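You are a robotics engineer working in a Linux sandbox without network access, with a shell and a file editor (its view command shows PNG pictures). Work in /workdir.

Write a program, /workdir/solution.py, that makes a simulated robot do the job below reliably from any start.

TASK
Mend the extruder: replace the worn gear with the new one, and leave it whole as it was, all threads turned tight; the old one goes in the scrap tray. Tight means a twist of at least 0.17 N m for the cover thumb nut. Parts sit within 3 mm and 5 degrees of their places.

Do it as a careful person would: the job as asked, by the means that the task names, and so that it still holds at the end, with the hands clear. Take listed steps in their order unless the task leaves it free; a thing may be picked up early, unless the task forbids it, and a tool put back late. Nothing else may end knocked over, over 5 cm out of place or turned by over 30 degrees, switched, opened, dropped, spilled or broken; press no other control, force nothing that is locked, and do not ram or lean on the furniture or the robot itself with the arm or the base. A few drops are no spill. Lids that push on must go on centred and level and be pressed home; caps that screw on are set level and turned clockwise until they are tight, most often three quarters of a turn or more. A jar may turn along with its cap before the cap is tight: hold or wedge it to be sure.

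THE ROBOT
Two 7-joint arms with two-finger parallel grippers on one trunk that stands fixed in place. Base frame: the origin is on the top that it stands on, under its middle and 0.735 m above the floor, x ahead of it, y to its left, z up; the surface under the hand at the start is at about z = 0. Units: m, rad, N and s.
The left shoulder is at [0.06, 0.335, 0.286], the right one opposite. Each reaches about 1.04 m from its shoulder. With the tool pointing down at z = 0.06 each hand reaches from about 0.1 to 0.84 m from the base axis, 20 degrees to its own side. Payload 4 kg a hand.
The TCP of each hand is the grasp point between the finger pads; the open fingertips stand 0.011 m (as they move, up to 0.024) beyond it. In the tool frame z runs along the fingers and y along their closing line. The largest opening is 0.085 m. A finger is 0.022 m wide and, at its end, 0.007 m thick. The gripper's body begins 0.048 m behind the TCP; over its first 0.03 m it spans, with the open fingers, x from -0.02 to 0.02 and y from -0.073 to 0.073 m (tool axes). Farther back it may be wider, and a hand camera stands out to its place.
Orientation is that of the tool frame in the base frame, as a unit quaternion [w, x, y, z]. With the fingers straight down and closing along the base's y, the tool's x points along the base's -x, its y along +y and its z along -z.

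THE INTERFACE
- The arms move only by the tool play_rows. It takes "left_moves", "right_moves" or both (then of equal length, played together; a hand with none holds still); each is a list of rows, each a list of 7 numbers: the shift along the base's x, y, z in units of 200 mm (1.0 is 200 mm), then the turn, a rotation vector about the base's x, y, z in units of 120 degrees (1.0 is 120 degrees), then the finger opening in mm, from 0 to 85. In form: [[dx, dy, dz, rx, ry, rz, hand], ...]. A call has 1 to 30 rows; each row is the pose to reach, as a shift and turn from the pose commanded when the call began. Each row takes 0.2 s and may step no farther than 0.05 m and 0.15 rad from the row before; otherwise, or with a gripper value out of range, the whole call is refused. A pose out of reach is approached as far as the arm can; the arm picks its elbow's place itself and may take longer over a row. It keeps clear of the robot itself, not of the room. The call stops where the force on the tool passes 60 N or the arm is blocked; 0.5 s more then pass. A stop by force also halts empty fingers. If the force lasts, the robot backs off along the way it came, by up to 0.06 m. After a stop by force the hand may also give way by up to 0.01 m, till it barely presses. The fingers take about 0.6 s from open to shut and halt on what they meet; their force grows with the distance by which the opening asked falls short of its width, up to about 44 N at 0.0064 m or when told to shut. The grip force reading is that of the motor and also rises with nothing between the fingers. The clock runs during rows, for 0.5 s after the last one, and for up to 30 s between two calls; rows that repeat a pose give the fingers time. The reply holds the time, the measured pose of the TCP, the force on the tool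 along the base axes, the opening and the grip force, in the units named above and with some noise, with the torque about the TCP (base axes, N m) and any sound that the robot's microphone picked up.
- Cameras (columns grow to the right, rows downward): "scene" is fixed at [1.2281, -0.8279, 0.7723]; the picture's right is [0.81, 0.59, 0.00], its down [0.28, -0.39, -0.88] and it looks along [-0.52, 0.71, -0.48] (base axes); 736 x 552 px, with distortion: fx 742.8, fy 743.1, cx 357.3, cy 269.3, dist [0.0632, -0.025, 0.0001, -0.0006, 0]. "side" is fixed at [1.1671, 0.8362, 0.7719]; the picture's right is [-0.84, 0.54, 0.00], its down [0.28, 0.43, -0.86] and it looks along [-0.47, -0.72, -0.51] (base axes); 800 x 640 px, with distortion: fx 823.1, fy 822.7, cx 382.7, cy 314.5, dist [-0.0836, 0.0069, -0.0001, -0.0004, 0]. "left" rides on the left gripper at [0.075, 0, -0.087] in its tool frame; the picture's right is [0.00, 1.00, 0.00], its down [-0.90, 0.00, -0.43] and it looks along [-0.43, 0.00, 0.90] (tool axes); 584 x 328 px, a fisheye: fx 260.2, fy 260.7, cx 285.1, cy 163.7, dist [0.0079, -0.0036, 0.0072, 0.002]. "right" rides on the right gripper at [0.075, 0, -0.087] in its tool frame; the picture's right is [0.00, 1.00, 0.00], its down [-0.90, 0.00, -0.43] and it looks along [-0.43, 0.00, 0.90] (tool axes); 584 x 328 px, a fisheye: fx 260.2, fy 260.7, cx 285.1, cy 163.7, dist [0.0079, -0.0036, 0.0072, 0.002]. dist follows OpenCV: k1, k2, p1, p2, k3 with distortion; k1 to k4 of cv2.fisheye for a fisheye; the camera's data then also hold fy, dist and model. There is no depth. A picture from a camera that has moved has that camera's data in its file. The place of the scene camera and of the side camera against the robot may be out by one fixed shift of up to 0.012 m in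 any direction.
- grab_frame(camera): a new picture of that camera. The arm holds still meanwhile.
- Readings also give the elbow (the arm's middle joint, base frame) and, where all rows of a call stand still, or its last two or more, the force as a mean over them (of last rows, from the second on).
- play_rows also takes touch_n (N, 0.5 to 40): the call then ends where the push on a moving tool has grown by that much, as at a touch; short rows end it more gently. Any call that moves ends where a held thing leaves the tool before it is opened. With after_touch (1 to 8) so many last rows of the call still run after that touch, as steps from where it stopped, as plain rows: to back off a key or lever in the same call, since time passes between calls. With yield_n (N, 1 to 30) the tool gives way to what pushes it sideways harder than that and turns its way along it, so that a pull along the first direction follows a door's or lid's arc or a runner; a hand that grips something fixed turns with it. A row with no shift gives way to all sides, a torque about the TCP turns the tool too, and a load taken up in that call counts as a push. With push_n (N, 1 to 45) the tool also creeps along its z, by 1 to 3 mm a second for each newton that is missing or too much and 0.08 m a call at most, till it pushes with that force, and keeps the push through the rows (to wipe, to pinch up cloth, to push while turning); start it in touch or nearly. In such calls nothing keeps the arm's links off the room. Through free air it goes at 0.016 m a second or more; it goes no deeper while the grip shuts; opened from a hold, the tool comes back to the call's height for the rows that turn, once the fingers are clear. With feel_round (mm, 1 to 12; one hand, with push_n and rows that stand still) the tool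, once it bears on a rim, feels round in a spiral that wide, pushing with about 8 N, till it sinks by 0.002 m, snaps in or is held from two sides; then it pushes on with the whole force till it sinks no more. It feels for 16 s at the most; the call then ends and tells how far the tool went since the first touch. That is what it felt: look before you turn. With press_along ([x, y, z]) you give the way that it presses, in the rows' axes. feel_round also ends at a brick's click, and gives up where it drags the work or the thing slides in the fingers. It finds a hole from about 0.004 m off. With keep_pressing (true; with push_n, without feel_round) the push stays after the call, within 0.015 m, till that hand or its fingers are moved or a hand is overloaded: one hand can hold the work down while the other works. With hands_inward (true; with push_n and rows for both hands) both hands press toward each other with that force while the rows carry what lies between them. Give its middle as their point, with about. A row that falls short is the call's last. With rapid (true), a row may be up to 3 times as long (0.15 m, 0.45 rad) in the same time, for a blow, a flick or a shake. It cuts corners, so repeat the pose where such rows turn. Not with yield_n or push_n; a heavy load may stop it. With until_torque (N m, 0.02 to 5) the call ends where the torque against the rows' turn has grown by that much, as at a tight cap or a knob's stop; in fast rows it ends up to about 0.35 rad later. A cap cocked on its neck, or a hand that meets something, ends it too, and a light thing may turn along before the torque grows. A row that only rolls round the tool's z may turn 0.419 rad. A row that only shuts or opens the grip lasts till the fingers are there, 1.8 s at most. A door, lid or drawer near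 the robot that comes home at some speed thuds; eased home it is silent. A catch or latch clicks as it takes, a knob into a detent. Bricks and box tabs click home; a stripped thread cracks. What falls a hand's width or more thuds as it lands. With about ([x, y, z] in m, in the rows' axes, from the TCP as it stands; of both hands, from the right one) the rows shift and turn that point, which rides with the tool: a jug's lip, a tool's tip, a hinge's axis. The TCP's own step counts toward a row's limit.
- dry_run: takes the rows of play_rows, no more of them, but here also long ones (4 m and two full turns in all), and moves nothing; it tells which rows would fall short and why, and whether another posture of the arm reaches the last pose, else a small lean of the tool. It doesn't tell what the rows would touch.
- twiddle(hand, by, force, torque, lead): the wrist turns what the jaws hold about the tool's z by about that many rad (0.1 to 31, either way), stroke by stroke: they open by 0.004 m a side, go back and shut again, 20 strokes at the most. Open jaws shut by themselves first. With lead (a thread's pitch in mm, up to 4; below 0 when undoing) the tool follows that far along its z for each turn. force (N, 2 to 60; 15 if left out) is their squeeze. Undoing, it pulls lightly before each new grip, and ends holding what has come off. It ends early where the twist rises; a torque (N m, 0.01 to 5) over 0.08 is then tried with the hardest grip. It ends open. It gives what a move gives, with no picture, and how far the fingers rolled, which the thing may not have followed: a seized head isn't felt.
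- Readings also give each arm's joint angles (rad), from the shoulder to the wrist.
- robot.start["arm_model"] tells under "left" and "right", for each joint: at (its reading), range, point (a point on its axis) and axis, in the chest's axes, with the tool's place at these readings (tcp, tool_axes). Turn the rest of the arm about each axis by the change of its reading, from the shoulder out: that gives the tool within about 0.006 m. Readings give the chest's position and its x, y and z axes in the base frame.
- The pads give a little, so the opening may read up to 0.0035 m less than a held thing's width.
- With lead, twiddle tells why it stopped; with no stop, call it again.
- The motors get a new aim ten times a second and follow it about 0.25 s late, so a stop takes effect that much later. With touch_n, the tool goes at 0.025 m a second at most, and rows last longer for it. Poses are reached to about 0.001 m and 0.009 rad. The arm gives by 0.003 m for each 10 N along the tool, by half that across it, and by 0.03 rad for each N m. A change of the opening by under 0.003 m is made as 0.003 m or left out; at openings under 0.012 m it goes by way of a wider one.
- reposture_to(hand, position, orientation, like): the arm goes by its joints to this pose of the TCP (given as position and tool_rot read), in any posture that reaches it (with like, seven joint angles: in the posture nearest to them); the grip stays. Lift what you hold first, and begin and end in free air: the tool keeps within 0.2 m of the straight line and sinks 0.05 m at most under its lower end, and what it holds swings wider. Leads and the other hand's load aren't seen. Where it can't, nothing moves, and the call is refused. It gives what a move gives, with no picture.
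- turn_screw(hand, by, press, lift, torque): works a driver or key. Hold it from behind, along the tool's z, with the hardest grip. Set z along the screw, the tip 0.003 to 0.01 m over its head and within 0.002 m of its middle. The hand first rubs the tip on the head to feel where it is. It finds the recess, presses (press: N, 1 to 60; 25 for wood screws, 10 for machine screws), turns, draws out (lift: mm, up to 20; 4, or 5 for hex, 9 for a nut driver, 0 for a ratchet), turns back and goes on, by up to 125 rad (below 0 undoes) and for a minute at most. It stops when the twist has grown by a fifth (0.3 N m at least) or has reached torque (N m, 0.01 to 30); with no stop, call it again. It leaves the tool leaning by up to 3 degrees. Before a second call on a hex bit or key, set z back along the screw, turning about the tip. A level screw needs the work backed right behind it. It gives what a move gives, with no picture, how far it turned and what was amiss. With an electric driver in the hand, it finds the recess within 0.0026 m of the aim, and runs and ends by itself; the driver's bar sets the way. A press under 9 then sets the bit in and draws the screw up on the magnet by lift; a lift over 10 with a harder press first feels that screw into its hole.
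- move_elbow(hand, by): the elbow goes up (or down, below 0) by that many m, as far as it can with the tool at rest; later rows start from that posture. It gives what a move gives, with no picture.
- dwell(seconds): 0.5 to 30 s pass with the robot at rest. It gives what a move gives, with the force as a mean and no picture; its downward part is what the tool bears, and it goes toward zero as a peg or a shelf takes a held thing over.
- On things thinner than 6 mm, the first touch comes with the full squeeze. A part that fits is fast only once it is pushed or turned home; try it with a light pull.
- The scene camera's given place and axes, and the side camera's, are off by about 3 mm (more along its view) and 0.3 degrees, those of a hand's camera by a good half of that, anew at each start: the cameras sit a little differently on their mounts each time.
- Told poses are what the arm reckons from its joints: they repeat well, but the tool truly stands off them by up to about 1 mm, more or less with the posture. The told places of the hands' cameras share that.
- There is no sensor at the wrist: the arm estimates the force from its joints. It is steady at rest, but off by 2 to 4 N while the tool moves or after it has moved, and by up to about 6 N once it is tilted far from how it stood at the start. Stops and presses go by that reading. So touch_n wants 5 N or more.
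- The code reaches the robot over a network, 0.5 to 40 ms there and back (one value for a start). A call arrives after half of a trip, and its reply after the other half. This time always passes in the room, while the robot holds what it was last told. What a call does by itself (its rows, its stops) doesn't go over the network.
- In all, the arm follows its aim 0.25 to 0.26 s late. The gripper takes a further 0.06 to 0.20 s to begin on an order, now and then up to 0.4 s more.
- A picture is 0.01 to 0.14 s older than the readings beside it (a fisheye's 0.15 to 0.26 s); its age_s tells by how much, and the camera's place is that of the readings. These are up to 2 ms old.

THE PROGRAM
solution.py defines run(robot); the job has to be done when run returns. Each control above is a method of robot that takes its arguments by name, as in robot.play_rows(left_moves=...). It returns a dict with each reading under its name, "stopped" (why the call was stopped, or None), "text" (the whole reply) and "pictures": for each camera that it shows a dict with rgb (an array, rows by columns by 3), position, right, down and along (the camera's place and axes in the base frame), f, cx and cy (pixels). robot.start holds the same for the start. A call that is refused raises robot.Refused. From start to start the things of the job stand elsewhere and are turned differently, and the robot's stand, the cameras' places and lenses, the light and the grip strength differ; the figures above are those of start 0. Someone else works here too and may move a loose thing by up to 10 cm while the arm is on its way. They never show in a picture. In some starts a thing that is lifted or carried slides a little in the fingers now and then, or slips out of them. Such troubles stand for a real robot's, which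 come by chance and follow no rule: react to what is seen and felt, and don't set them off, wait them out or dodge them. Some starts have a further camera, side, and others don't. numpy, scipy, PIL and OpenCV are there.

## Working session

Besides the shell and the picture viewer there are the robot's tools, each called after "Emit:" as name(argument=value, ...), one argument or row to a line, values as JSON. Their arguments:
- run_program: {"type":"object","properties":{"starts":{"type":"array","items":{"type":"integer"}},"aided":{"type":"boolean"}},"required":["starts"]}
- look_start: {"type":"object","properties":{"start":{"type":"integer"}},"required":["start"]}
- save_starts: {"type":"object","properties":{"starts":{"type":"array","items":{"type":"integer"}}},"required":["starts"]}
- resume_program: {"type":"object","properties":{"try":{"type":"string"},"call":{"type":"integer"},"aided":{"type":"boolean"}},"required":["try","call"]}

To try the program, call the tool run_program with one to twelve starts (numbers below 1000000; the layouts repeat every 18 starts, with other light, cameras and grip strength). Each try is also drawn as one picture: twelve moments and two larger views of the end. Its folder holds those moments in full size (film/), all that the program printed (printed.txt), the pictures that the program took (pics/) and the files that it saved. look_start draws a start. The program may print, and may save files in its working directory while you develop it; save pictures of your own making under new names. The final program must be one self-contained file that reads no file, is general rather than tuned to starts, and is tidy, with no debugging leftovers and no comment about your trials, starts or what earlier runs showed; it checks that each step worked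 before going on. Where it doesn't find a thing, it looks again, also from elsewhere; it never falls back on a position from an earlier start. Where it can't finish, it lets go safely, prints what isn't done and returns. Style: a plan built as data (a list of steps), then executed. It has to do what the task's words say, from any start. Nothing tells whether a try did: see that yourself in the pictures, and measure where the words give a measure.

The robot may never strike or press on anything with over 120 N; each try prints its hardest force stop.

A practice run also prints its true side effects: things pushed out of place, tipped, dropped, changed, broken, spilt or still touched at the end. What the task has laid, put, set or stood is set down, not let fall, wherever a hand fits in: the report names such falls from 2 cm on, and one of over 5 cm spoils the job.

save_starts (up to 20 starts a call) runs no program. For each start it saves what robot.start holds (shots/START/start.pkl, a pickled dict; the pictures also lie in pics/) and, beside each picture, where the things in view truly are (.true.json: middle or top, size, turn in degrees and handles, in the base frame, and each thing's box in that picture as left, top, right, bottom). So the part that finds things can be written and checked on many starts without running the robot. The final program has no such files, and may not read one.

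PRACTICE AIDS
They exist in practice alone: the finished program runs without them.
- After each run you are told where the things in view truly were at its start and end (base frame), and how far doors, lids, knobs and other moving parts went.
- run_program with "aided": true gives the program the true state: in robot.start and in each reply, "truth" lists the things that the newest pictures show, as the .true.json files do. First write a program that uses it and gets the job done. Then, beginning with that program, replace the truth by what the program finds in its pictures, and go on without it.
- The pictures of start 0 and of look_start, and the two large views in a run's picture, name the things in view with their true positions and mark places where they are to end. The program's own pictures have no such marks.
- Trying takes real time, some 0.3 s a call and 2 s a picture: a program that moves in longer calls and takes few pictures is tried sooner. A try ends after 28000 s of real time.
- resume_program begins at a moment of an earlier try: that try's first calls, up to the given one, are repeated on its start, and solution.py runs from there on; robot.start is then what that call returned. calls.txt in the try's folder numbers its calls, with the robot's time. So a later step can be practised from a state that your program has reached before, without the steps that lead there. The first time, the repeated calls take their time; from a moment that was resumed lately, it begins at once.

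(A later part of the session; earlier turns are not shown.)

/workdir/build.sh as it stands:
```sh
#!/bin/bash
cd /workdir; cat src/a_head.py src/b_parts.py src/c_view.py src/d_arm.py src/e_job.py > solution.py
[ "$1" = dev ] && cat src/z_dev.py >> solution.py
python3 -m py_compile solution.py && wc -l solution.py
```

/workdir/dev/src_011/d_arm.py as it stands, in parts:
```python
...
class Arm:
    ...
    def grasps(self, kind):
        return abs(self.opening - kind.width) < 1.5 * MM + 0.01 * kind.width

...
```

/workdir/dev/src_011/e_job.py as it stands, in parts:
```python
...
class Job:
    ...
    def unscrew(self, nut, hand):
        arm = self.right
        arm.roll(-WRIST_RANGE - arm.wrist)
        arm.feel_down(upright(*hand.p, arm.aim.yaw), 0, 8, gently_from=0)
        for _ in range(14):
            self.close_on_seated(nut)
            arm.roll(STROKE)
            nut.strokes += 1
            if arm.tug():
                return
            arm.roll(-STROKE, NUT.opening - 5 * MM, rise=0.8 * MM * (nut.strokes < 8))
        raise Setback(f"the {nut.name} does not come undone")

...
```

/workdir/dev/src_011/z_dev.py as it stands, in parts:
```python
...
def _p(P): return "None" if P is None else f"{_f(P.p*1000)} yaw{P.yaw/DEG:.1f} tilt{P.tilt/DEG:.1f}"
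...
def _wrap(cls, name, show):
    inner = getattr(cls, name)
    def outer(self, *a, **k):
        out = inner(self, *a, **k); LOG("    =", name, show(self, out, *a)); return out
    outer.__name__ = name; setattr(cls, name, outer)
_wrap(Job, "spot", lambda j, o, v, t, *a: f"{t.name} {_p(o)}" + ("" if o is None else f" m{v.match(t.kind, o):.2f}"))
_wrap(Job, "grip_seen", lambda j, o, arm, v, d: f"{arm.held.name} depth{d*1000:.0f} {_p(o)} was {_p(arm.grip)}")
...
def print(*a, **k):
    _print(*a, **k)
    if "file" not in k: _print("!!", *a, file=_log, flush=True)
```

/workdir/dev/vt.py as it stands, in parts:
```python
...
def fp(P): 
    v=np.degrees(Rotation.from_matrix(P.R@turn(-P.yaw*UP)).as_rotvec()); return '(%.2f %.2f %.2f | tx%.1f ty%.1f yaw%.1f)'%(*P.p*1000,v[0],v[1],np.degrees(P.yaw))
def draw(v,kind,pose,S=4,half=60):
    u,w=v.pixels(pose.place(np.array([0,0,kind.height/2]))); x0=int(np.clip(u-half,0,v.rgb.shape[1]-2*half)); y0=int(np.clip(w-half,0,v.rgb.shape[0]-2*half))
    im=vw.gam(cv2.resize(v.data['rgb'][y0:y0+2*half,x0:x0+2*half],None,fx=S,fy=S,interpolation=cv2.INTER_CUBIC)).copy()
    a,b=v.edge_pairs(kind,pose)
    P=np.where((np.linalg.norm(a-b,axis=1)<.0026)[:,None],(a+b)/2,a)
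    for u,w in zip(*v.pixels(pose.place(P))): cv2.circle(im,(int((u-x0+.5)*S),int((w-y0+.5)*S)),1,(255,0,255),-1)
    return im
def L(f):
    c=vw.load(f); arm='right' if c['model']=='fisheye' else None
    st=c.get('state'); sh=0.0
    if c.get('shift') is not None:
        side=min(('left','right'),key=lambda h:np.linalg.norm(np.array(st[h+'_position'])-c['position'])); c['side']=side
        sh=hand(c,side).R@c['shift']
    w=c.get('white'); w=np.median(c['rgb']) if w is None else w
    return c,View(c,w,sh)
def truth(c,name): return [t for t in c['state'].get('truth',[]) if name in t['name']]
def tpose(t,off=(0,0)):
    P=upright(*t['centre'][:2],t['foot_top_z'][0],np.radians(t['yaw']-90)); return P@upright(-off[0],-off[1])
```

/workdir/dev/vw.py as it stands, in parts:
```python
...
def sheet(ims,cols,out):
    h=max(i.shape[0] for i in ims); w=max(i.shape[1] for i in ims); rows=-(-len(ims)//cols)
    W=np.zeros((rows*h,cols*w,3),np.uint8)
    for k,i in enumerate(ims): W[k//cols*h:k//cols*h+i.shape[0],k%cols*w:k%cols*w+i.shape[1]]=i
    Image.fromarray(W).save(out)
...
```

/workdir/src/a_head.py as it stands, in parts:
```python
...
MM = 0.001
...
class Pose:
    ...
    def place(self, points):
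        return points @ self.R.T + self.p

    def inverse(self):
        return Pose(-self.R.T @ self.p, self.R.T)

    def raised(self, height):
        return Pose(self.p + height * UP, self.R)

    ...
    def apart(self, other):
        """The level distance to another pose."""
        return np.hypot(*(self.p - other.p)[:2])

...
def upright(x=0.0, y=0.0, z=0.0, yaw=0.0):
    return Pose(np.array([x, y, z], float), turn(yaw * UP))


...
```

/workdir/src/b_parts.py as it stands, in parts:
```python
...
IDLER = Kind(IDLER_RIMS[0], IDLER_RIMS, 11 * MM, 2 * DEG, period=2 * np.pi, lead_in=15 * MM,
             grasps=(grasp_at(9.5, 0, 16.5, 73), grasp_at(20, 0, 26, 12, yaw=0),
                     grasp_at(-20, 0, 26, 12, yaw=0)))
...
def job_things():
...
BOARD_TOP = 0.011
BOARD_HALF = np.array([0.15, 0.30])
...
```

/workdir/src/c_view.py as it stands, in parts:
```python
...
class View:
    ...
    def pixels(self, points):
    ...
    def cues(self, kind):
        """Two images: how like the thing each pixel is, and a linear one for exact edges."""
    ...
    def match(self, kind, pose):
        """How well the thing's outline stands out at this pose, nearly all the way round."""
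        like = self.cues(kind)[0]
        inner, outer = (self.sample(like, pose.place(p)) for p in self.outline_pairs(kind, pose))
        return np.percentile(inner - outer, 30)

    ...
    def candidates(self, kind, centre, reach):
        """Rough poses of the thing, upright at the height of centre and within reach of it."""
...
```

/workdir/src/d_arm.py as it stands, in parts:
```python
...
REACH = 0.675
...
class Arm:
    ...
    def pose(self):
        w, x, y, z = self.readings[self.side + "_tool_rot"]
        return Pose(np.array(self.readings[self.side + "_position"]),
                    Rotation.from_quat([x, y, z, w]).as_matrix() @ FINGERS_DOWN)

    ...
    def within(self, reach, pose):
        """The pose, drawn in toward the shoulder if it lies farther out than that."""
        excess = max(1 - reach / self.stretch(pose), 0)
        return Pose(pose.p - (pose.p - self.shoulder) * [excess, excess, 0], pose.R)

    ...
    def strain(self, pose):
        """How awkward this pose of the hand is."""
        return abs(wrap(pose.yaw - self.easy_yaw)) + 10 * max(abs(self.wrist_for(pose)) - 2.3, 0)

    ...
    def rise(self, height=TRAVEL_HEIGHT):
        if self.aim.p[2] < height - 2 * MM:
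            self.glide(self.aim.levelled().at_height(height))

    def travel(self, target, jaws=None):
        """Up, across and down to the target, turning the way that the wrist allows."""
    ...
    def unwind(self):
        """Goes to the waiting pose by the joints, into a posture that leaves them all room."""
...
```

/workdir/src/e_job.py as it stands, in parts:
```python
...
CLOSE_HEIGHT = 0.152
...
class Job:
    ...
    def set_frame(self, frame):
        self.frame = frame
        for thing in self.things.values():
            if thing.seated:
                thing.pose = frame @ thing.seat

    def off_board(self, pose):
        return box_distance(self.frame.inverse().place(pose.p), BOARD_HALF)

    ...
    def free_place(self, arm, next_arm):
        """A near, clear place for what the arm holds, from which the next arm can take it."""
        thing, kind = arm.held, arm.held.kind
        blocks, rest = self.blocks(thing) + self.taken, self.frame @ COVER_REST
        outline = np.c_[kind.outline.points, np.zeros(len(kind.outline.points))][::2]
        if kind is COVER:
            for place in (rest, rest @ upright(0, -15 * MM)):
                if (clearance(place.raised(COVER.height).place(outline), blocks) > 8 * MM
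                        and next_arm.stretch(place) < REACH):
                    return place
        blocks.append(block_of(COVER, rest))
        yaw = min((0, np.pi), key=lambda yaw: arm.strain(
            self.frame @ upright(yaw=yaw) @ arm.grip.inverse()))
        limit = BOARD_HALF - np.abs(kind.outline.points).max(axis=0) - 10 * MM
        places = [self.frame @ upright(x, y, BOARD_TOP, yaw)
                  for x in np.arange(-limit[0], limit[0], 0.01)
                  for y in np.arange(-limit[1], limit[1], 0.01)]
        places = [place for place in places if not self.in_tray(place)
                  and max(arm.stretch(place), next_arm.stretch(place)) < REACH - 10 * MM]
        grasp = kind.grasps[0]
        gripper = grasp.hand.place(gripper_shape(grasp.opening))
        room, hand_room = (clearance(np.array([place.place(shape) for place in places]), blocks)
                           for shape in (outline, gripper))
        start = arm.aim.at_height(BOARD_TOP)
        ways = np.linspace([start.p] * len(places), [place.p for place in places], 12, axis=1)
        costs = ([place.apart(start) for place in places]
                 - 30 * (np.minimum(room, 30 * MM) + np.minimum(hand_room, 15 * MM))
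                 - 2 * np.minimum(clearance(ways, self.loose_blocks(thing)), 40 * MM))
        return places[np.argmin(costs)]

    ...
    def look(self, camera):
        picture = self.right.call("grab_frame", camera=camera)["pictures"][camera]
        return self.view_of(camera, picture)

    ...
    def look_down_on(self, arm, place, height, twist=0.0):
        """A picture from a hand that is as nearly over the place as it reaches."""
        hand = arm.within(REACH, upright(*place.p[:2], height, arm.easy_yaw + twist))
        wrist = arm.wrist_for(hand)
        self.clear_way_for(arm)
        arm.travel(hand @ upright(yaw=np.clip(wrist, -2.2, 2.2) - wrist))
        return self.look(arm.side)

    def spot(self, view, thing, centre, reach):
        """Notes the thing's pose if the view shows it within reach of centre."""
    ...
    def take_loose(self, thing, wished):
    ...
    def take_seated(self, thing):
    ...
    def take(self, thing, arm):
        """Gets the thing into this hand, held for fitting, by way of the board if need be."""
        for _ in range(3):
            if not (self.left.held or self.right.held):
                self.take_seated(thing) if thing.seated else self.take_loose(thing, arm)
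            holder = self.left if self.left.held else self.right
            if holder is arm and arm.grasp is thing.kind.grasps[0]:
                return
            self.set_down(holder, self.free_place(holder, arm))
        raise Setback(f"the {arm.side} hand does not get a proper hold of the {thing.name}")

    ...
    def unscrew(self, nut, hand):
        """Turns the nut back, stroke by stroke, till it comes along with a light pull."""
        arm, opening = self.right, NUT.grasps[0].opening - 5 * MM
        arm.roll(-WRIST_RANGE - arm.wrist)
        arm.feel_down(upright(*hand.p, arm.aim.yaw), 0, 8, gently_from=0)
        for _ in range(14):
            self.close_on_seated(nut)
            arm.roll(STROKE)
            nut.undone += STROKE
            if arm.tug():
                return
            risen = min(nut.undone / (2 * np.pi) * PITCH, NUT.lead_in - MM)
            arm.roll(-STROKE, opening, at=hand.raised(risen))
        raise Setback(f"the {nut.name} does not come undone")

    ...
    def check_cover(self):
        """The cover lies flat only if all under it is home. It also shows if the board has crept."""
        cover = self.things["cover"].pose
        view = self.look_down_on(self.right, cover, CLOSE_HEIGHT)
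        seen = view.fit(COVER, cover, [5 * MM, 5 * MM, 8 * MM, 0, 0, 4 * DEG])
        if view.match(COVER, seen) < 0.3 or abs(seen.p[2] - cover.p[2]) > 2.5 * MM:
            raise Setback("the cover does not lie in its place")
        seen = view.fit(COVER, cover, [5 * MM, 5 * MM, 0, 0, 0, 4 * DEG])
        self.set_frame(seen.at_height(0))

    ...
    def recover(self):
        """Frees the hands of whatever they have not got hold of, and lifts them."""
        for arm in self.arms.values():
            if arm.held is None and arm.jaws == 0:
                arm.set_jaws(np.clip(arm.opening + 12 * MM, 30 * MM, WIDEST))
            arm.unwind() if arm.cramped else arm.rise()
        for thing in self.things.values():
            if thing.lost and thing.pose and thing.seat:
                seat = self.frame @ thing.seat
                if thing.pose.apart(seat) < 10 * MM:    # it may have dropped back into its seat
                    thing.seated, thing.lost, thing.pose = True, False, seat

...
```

```bash
cd /workdir; for r in runs/011_start*; do echo $r $(grep -m6 "move<glide" $r/log.txt | grep " r " | sed 's/.*yaw\([-0-9.]*\).* w=\([-0-9.]*\).*/\1:\2/' | tr '\n' ' ') $(grep -m1 "= measure" $r/log.txt | cut -c23-90); done; grep -h twiddle runs/011_start1/log.txt runs/010_start0/log.txt | cut -c1-420 | head; grep -n "twiddle\|tighten" runs/011_start1/log.txt | head
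```

```text
runs/011_start1 -89.8:1.02 -89.8:1.01 90.3:-1.47 142.1:-0.91 -107.5:0.26 (570.0 -68.7 0.0) yaw0.2 tilt0.0 shift (-1.46 0.29 -0.00) white {'s
runs/011_start10 -89.8:0.72 -90.0:0.70 0.2:1.99 106.4:-2.12 178.1:-1.18 (570.0 -118.8 0.0) yaw-0.1 tilt0.0 shift (2.21 -0.90 0.91) white {'
runs/011_start11 -90.6:1.11 -90.6:1.10 89.7:-1.40 142.8:-0.78 -109.5:0.34 (570.3 -70.0 0.0) yaw0.1 tilt0.0 shift (2.19 -0.68 -3.48) white {'s
runs/011_start12 -89.5:1.73 -89.5:1.74 90.5:-1.02 158.9:-0.29 -84.7:0.85 (520.7 -170.1 0.0) yaw-0.1 tilt0.0 shift (0.15 -0.06 1.25) white {'
runs/011_start13 -90.2:1.07 -90.2:1.07 90.0:-1.46 145.4:-0.84 -104.7:0.32 (569.7 -70.3 0.0) yaw-0.0 tilt0.0 shift (-1.57 1.34 3.84) white {'s
runs/011_start14 -89.6:1.27 -89.6:1.28 90.3:-1.49 158.8:-0.72 -86.9:0.48 (520.9 -20.5 0.0) yaw-0.1 tilt0.0 shift (1.41 0.17 0.29) white {'sc
runs/011_start3 -89.7:1.17 -89.8:1.17 90.2:-1.44 149.3:-0.71 -103.3:0.36 (520.9 -20.9 0.0) yaw-0.1 tilt0.0 shift (0.47 0.97 -3.26) white {'s
runs/011_start5 90.6:-1.64 90.6:-1.63 -89.6:0.61 -127.4:0.19 128.4:-0.83 (570.4 -119.9 0.0) yaw0.2 tilt0.0 shift (1.07 2.13 -0.59) white {'s
runs/011_start6 -89.4:1.26 -89.5:1.26 90.6:-1.52 159.6:-0.79 -83.4:0.47 (519.7 -19.5 0.0) yaw-0.0 tilt0.0 shift (0.61 -0.35 -1.93) white {'
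runs/011_start7 -89.8:1.27 -89.8:1.27 90.3:-1.38 151.4:-0.68 -96.8:0.51 (570.0 -71.0 0.0) yaw-0.1 tilt0.0 shift (-0.64 -0.96 1.66) white {'
runs/011_start8 -89.5:1.05 -89.5:1.05 90.6:-1.37 139.1:-0.89 -110.0:0.26 (570.7 -118.8 0.0) yaw0.1 tilt0.0 shift (-0.11 -1.57 0.68) white {'
runs/011_start9 -89.5:1.06 -89.5:1.06 90.9:-1.49 147.0:-0.87 -102.0:0.32 (570.4 -69.2 0.0) yaw-0.2 tilt0.0 shift (-0.35 2.12 -0.25) white {'
422:STEP tighten first nut call 312
425:  #315 t=522.8 r roll<tighten  (570.5 -121.1 128.9) yaw26.8 tilt0.3 F(0 0 -1) Tz0.04 o=33.2/0 w=2.46 ez=0.44 
427:  #317 t=528.8 r roll<tighten {'until_torque': 0.25} (569.9 -120.3 127.3) yaw94.3 tilt0.2 F(-2 2 -0) Tz-0.12 o=24.0/35 w=-1.27 ez=0.52 
428:  #318 t=532.8 r roll<tighten  (570.9 -120.5 129.2) yaw-46.9 tilt0.5 F(2 0 -1) Tz-0.04 o=33.7/0 w=1.33 ez=0.52 
430:  #320 t=541.6 r roll<tighten {'until_torque': 0.25} (570.6 -120.8 128.6) yaw20.7 tilt0.3 F(-0 1 1) Tz-0.03 o=24.4/34 w=-2.49 ez=0.50 
431:  #321 t=546.7 r roll<tighten  (569.9 -120.7 129.7) yaw-50.4 tilt0.3 F(1 1 -1) Tz0.00 o=34.1/0 w=1.22 ez=0.50 
433:  #323 t=552.6 r roll<tighten {'until_torque': 0.25} (569.7 -121.1 129.1) yaw17.1 tilt0.3 F(-1 -3 0) Tz-0.04 o=24.4/35 w=-2.49 ez=0.47 
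434:  #324 t=558.5 r roll<tighten  (571.0 -121.8 130.3) yaw-53.7 tilt0.0 F(1 -0 -0) Tz-0.04 o=34.1/0 w=1.22 ez=0.52 
436:  #326 t=564.5 r roll<tighten {'until_torque': 0.25} (569.8 -121.0 128.7) yaw13.6 tilt0.1 F(-1 -3 1) Tz0.04 o=24.9/35 w=-2.54 ez=0.46 
437:  #327 t=569.5 r roll<tighten  (570.5 -120.8 129.4) yaw-54.3 tilt0.2 F(-0 -0 -0) Tz-0.12 o=33.7/0 w=1.17 ez=0.50 
```

```bash
cd /workdir; python3 - <<'E'
p='src/e_job.py'; s=open(p).read()
s=s.replace('''        hand = arm.within(REACH, upright(*place.p[:2], height, arm.easy_yaw + twist))
''','''        hand = upright(*place.p[:2], height, arm.easy_yaw + twist) @ upright(20 * MM)
        hand = arm.within(REACH - 15 * MM, hand)
''')
s=s.replace('''        cover = self.things["cover"].pose
        view = self.look_down_on(self.right, cover, CLOSE_HEIGHT)
''','''        cover = self.things["cover"].pose
        self.right.travel(upright(*cover.p[:2], CLOSE_HEIGHT, self.right.easy_yaw))
        view = self.look("right")
''')
s=s.replace('''        yaw = min((0, np.pi), key=lambda yaw: arm.strain(
            self.frame @ upright(yaw=yaw) @ arm.grip.inverse()))
''','''        yaw = min((0, np.pi) if kind is IDLER else (0,),
                  key=lambda yaw: arm.strain(self.frame @ upright(yaw=yaw) @ arm.grip.inverse()))
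''')
s=s.replace('''            if not (self.left.held or self.right.held):
                self.take_seated(thing) if thing.seated else self.take_loose(thing, arm)
''','''            if thing.seated:
                self.take_seated(thing)
            elif not (self.left.held or self.right.held):
                self.take_loose(thing, arm)
''')
s=s.replace('''            arm.unwind() if arm.cramped else arm.rise()
''','''            if arm.cramped:
                arm.unwind()
            arm.rise()
''')
open(p,'w').write(s)
p='src/z_dev.py'; s=open(p).read()
s=s.replace('''f"{t.name} {_p(o)}" + ("" if o is None else f" m{v.match(t.kind, o):.2f}"))''','''f"{t.name} r{max(a[1])*1000:.0f} " + (f"{_p(t.pose)} m{v.match(t.kind, t.pose):.2f}" if o else "None"))
_wrap(Job, "check_cover", lambda j, o: _p(j.frame))
_wrap(Job, "free_place", lambda j, o, *a: _p(j.frame.inverse() @ o))
_wrap(Job, "best_grasp", lambda j, o, arm, t: f"{t.kind.grasps.index(o[0])} {_p(o[1])} room {o[2]*1000:.0f}")
_wrap(Job, "screw_down", lambda j, o, n, h: f"undone {n.undone:.1f}")
PLAN = [(getattr(Job, a.__name__), n) for a, n in PLAN]''')
s=s.replace("t.strokes","t.undone")
open(p,'w').write(s)
E
./build.sh dev; cat > dev/f1.py <<'E'
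# offline test of Job.spot on recorded pictures
exec(open('/workdir/dev/vt.py').read())
for f in ('d_arm','e_job'): exec(open(f'/workdir/src/{f}.py').read())
import os
NAMES={'new gear':['new gear'],'worn gear':['worn gear'],'idler arm':['idler'],'shaft bearing':['bearing'],'gear cover':['cover'],'cover thumb nut':['first nut','second nut'],'scrap tray':['tray']}
def mock(known):
    j=Job.__new__(Job); j.things=job_things(); j.taken=[]
    b=known['extruder body'][0]; j.frame=upright(*b['centre'][:2],0,np.radians(b['yaw']-90))
    for n,ts in known.items():
        for name,t in zip(NAMES.get(n,[]),ts):
            th=j.things[name]; th.pose=tpose(t,(0.0095,-0.005) if name=='idler' else (0,0))
            if name=='tray': th.pose=th.pose@upright(yaw=np.pi/2)
            th.seated=t['foot_top_z'][0]>0.05
    return j
if __name__=='__main__':
  stats={}
  for r in sys.argv[1:]:
    known={}
    for f in sorted(glob.glob(r+'/p*.pkl')):
        c,v=L(f); tr=c['state'].get('truth',[]); now={}
        for t in tr: now.setdefault(t['name'],[]).append(t)
        known.update(now)
        if 'extruder body' not in known or c.get('white') is None or c['model']!='fisheye': continue
        if hand(c,c['side']).p[2]<0.16 : continue
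        j=mock(known)
        for name,th in j.things.items():
            if th.pose is None or th.seated or th.pose.p[2]>0.025: continue
            true=th.pose; u,w=v.pixels(true.p); inview=20<u<564 and 15<w<170
            t0=time.time(); ok=j.spot(v,th,j.frame.raised(BOARD_TOP),BOARD_HALF+0.03); dt=time.time()-t0
            err=th.pose.apart(true)*1000 if ok else None
            res='miss' if not ok and inview else 'none' if not ok else 'hit' if err<8 else 'FALSE'
            stats.setdefault(name.split()[-1] if 'nut' in name else name,[]).append(res)
            if res in('miss','FALSE'): print(f,name,res,fp(true),fp(th.pose) if ok else '', '%.2f'%v.match(th.kind,th.pose),int(u),int(w),'held',c['held'] and c['held'][0],'%.1fs'%dt)
            th.pose=true
  for n,l in stats.items(): print(n,{k:l.count(k) for k in set(l)})
E
(python3 dev/f1.py runs/011_start5 runs/011_start13 runs/010_start4 > /tmp/a.txt 2>&1 &  python3 dev/f1.py runs/011_start6 runs/011_start8 runs/011_start12 > /tmp/b.txt 2>&1; wait); cat /tmp/a.txt /tmp/b.txt | cut -c1-200 | sed 's/tx-\?0.0 ty-\?0.0//g; s/runs.01._//' | tail -70
```

```text
1258 solution.py
start13/p109.pkl first nut FALSE (615.00 -200.00 11.00 |  yaw122.0) (559.64 -173.16 11.00 |  yaw0.0) 0.68 312 117 held None 0.1s
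start13/p109.pkl second nut FALSE (675.00 -201.00 11.00 |  yaw64.0) (559.64 -173.16 11.00 |  yaw0.0) 0.68 340 153 held None 0.2s
start13/p109.pkl cover miss (462.00 -228.00 20.00 |  yaw0.0)  0.07 204 37 held None 0.4s
start13/p109.pkl bearing FALSE (561.00 -173.00 11.00 |  yaw-27.0) (653.17 -202.06 11.00 |  yaw0.0) 0.38 300 68 held None 0.1s
start13/p110.pkl second nut FALSE (675.00 -201.00 11.00 |  yaw64.0) (561.70 -171.83 11.00 |  yaw0.0) 0.60 331 -25 held None 0.2s
start13/p110.pkl cover miss (462.00 -228.00 20.00 |  yaw0.0)  0.65 348 154 held None 0.4s
start13/p112.pkl tray miss (473.00 95.00 11.00 |  yaw-152.0)  0.76 183 29 held None 0.5s
start13/p115.pkl first nut FALSE (615.00 -200.00 11.00 |  yaw122.0) (561.03 -171.63 11.00 |  yaw0.0) 0.91 303 139 held None 0.2s
start13/p115.pkl cover miss (462.00 -228.00 20.00 |  yaw0.0)  0.46 184 163 held None 0.4s
start13/p117.pkl first nut FALSE (615.00 -200.00 11.00 |  yaw122.0) (560.32 -172.24 11.00 |  yaw0.0) 0.78 323 79 held None 0.1s
start13/p117.pkl second nut FALSE (675.00 -201.00 11.00 |  yaw64.0) (560.32 -172.24 11.00 |  yaw0.0) 0.78 373 83 held None 0.1s
start13/p117.pkl cover miss (462.00 -228.00 20.00 |  yaw0.0)  0.28 192 107 held None 0.4s
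start13/p118.pkl second nut FALSE (675.00 -201.00 11.00 |  yaw64.0) (560.34 -171.70 11.00 |  yaw0.0) 0.78 283 176 held None 0.1s
start13/p118.pkl cover miss (462.00 -228.00 20.00 |  yaw0.0)  0.33 151 68 held None 0.4s
start13/p119.pkl cover miss (462.00 -228.00 20.00 |  yaw0.0)  0.30 66 101 held None 0.5s
start13/p119.pkl bearing miss (561.00 -173.00 11.00 |  yaw-27.0)  0.11 118 150 held None 0.1s
start13/p119.pkl tray miss (473.00 95.00 11.00 |  yaw-152.0)  0.00 282 20 held None 0.5s
start13/p120.pkl first nut FALSE (615.00 -200.00 11.00 |  yaw122.0) (559.62 -172.88 11.00 |  yaw0.0) 0.67 311 117 held None 0.1s
start13/p120.pkl second nut FALSE (675.00 -201.00 11.00 |  yaw64.0) (559.62 -172.88 11.00 |  yaw0.0) 0.67 339 154 held None 0.1s
start13/p120.pkl cover miss (462.00 -228.00 20.00 |  yaw0.0)  0.20 205 34 held None 0.4s
start13/p120.pkl bearing FALSE (561.00 -173.00 11.00 |  yaw-27.0) (653.25 -200.99 11.00 |  yaw0.0) 0.37 301 68 held None 0.1s
start13/p122.pkl tray miss (473.00 95.00 11.00 |  yaw-152.0)  0.85 173 33 held None 0.4s
start13/p125.pkl first nut FALSE (615.00 -200.00 11.00 |  yaw122.0) (561.00 -171.23 11.00 |  yaw0.0) 0.75 251 100 held None 0.1s
start13/p125.pkl cover miss (462.00 -228.00 20.00 |  yaw0.0)  0.29 137 129 held None 0.4s
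start4/p015.pkl first nut FALSE (615.00 -198.00 11.00 |  yaw80.0) (590.44 187.86 11.00 |  yaw0.0) 0.37 315 -192 held worn gear 0.1s
start4/p015.pkl second nut FALSE (675.00 -199.00 11.00 |  yaw86.0) (590.44 187.86 11.00 |  yaw0.0) 0.37 261 -193 held worn gear 0.1s
start4/p015.pkl bearing FALSE (550.00 -280.00 11.00 |  yaw0.0) (675.72 119.80 15.00 |  yaw0.0) 0.40 368 -231 held worn gear 0.1s
start4/p016.pkl first nut FALSE (615.00 -198.00 11.00 |  yaw80.0) (589.82 189.45 11.00 |  yaw0.0) 0.43 314 -187 held worn gear 0.1s
start4/p016.pkl second nut FALSE (675.00 -199.00 11.00 |  yaw86.0) (589.82 189.45 11.00 |  yaw0.0) 0.43 259 -188 held worn gear 0.1s
start4/p016.pkl bearing FALSE (550.00 -280.00 11.00 |  yaw0.0) (676.18 120.37 15.00 |  yaw0.0) 0.35 368 -226 held worn gear 0.1s
start4/p018.pkl first nut FALSE (615.00 -198.00 11.00 |  yaw80.0) (676.16 120.46 15.00 |  yaw0.0) 0.47 301 -203 held None 0.1s
start4/p018.pkl second nut FALSE (675.00 -199.00 11.00 |  yaw86.0) (676.16 120.46 15.00 |  yaw0.0) 0.47 243 -201 held None 0.1s
start4/p018.pkl bearing FALSE (550.00 -280.00 11.00 |  yaw0.0) (676.20 121.77 15.00 |  yaw0.0) 0.46 356 -247 held None 0.1s
start4/p025.pkl first nut FALSE (615.00 -198.00 11.00 |  yaw80.0) (606.57 -198.20 11.00 |  yaw0.0) 0.62 289 142 held None 0.1s
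start4/p025.pkl cover miss (462.00 -228.00 20.00 |  yaw0.0)  0.74 169 169 held None 0.4s
start4/p026.pkl first nut FALSE (615.00 -198.00 11.00 |  yaw80.0) (606.09 -200.11 11.00 |  yaw0.0) 0.70 255 113 held None 0.2s
start4/p026.pkl second nut miss (675.00 -199.00 11.00 |  yaw86.0)  0.23 268 159 held None 0.2s
nut {'FALSE': 71, 'hit': 36, 'none': 84, 'miss': 9}
cover {'none': 50, 'miss': 48}
bearing {'FALSE': 24, 'hit': 26, 'none': 34, 'miss': 14}
new gear {'hit': 18, 'none': 3}
tray {'hit': 44, 'none': 52, 'miss': 15}
idler {'hit': 3, 'none': 9}
worn gear {'FALSE': 1, 'hit': 49, 'none': 43}
start6/p017.pkl first nut FALSE (565.00 -149.00 11.00 |  yaw56.0) (499.87 -227.30 11.00 |  yaw0.0) 0.88 345 27 held None 0.1s
start6/p017.pkl second nut FALSE (624.00 -150.00 11.00 |  yaw86.0) (499.87 -227.30 11.00 |  yaw0.0) 0.88 394 33 held None 0.1s
start6/p017.pkl cover miss (412.00 -178.00 20.00 |  yaw0.0)  0.65 205 53 held None 0.4s
start6/p023.pkl first nut FALSE (565.00 -149.00 11.00 |  yaw56.0) (627.75 169.97 15.00 |  yaw0.0) 0.32 317 -188 held worn gear 0.1s
start6/p023.pkl second nut FALSE (624.00 -150.00 11.00 |  yaw86.0) (627.75 169.97 15.00 |  yaw0.0) 0.32 263 -189 held worn gear 0.1s
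start8/p008.pkl tray miss (645.00 105.00 11.00 |  yaw90.0)  0.00 354 34 held None 0.2s
start8/p021.pkl first nut FALSE (616.00 -249.00 11.00 |  yaw95.0) (552.00 -327.32 11.00 |  yaw0.0) 0.82 344 28 held None 0.1s
start8/p021.pkl second nut FALSE (676.00 -249.00 11.00 |  yaw85.0) (552.00 -327.32 11.00 |  yaw0.0) 0.82 394 34 held None 0.1s
start8/p044.pkl first nut FALSE (616.00 -249.00 11.00 |  yaw95.0) (552.46 -327.23 11.00 |  yaw0.0) 0.85 344 29 held None 0.1s
start8/p044.pkl second nut FALSE (675.00 -249.00 11.00 |  yaw85.0) (552.46 -327.23 11.00 |  yaw0.0) 0.85 393 34 held None 0.1s
start12/p016.pkl first nut FALSE (566.00 -297.00 11.00 |  yaw85.0) (500.36 -377.18 11.00 |  yaw0.0) 0.96 343 25 held None 0.1s
start12/p016.pkl second nut FALSE (625.00 -299.00 11.00 |  yaw88.0) (500.36 -377.18 11.00 |  yaw0.0) 0.96 392 32 held None 0.1s
start12/p019.pkl first nut FALSE (566.00 -297.00 11.00 |  yaw85.0) (498.84 -5.30 11.00 |  yaw0.0) 0.86 265 305 held worn gear 0.1s
start12/p019.pkl second nut FALSE (625.00 -299.00 11.00 |  yaw88.0) (498.84 -5.30 11.00 |  yaw0.0) 0.86 298 306 held worn gear 0.1s
start12/p019.pkl bearing FALSE (500.00 -379.00 11.00 |  yaw0.0) (625.55 13.51 15.00 |  yaw0.0) 0.29 235 325 held worn gear 0.1s
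start12/p022.pkl first nut FALSE (566.00 -297.00 11.00 |  yaw85.0) (500.38 -4.87 11.00 |  yaw0.0) 0.91 267 315 held None 0.1s
start12/p022.pkl second nut FALSE (625.00 -299.00 11.00 |  yaw88.0) (500.38 -4.87 11.00 |  yaw0.0) 0.91 301 315 held None 0.1s
start12/p022.pkl bearing FALSE (500.00 -379.00 11.00 |  yaw0.0) (626.18 13.14 15.00 |  yaw0.0) 0.18 236 334 held None 0.1s
start12/p028.pkl worn gear FALSE (596.00 57.00 15.00 |  yaw-1.0) (358.23 -65.02 0.00 |  yaw4.5) 0.00 361 -113 held None 0.2s
nut {'none': 24, 'FALSE': 14}
cover {'hit': 4, 'none': 12, 'miss': 1}
bearing {'hit': 4, 'none': 11, 'FALSE': 2}
new gear {'hit': 5, 'none': 10}
tray {'hit': 10, 'none': 15, 'miss': 1}
idler {'none': 10}
worn gear {'hit': 3, 'none': 10, 'FALSE': 1}
```

```bash
cd /workdir; python3 dev/vw.py v/a.png 3 1 0,0,584,328 runs/010_start4/p016.pkl runs/010_start4/p018.pkl runs/011_start12/p022.pkl runs/011_start12/p028.pkl runs/011_start13/p109.pkl runs/011_start13/p112.pkl
```

```text
(no output)
```

View /workdir/v/a.png

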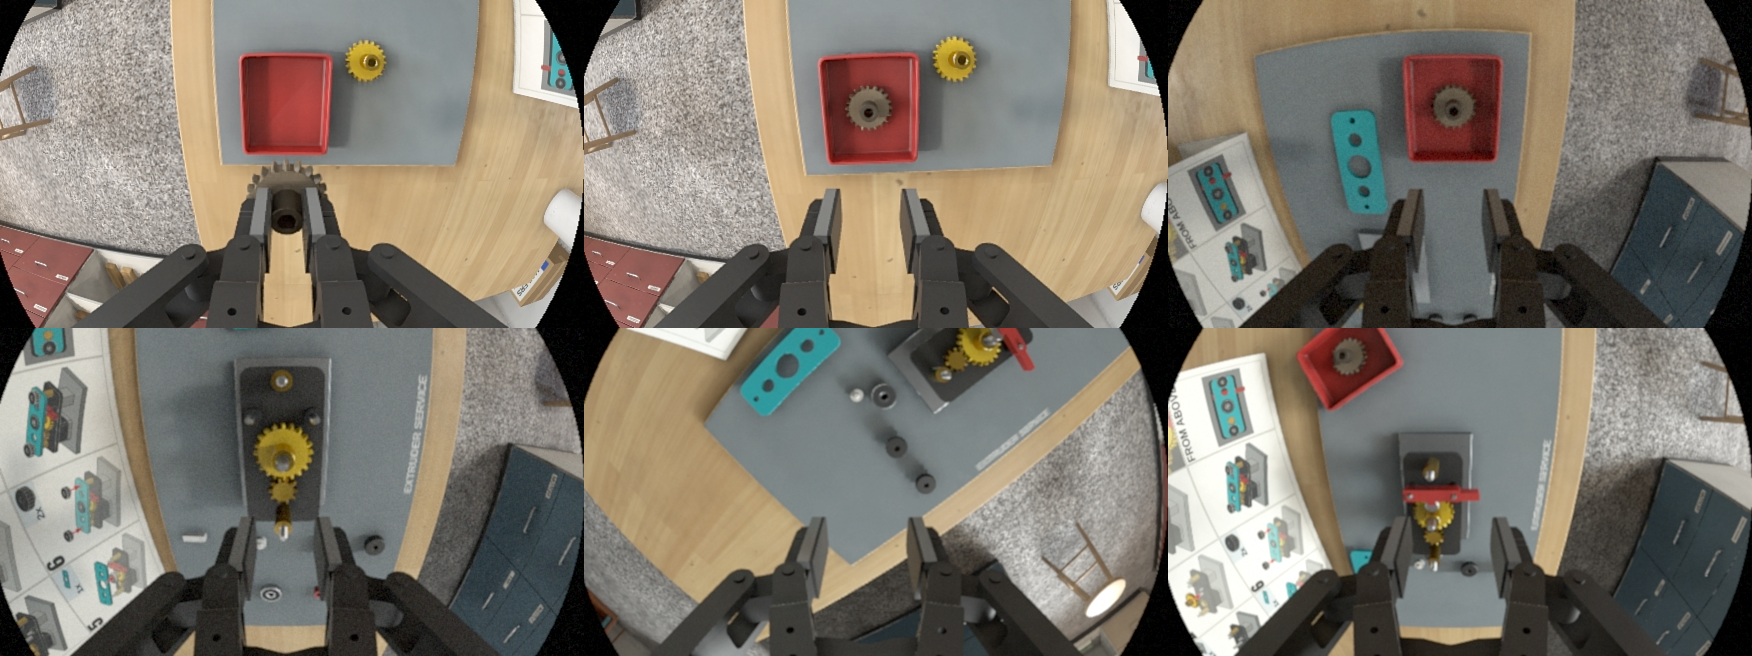

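```bash
cd /workdir; python3 - <<'E'
exec(open('/workdir/dev/vt.py').read())
ims=[]
for f in ['runs/011_start13/p109.pkl','runs/011_start13/p110.pkl','runs/011_start13/p117.pkl','runs/011_start6/p017.pkl']:
    c,v=L(f); t=truth(c,'gear cover'); P=tpose(t[0]) if t else upright(.462,-.228,.02)
    ims.append(draw(v,COVER,P,3,70))
    print(f,c['shift'],c['age_s'],fp(hand(c)),[fp(x) for x in v.candidates(COVER,upright(.57,-.07,.011),(.18,.33))[:3]], fp(v.fit(COVER,P,[.008,.008,.011,0,0,.1])))
    like=v.cues(COVER)[0]; u,w=v.pixels(P.p); x0=int(np.clip(u-70,0,584-140)); y0=int(np.clip(w-70,0,328-140))
    ims.append(np.dstack([cv2.resize((like[y0:y0+140,x0:x0+140]*255).astype(np.uint8),None,fx=3,fy=3)]*3))
vw.sheet(ims,4,'v/a.png')
E
```

```text
runs/011_start13/p109.pkl [-0.  0.  0.] 0.222 (589.30 -220.70 219.80 | tx-0.2 ty0.1 yaw-41.1) ['(458.00 -232.00 11.00 | tx0.0 ty0.0 yaw0.0)', '(458.00 -264.00 11.00 | tx0.0 ty0.0 yaw0.0)', '(424.00 -264.00 11.00 | tx0.0 ty0.0 yaw82.5)'] (461.14 -227.71 20.09 | tx0.0 ty0.0 yaw-0.9)
runs/011_start13/p110.pkl [-0.  0.  0.] 0.214 (512.00 -147.00 219.90 | tx-0.1 ty0.0 yaw179.8) ['(458.00 -228.00 11.00 | tx0.0 ty0.0 yaw0.0)', '(458.00 -264.00 11.00 | tx0.0 ty0.0 yaw0.0)', '(492.00 -264.00 11.00 | tx0.0 ty0.0 yaw-82.5)'] (461.45 -226.67 19.28 | tx0.0 ty0.0 yaw0.1)
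runs/011_start13/p117.pkl [-0.  0.  0.] 0.206 (569.70 -239.60 219.80 | tx0.0 ty-0.2 yaw-90.0) ['(458.00 -230.00 11.00 | tx0.0 ty0.0 yaw0.0)', '(458.00 -264.00 11.00 | tx0.0 ty0.0 yaw0.0)', '(458.00 -196.00 11.00 | tx0.0 ty0.0 yaw0.0)'] (460.73 -226.85 19.90 | tx0.0 ty0.0 yaw0.0)
runs/011_start6/p017.pkl [ 0. -0. -0.] 0.184 (500.30 -249.30 219.40 | tx0.0 ty0.0 yaw-89.8) ['(408.00 -178.00 11.00 | tx0.0 ty0.0 yaw0.0)', '(408.00 -210.00 11.00 | tx0.0 ty0.0 yaw0.0)', '(408.00 -142.00 11.00 | tx0.0 ty0.0 yaw0.0)'] (409.15 -177.85 14.66 | tx0.0 ty0.0 yaw-0.5)
```

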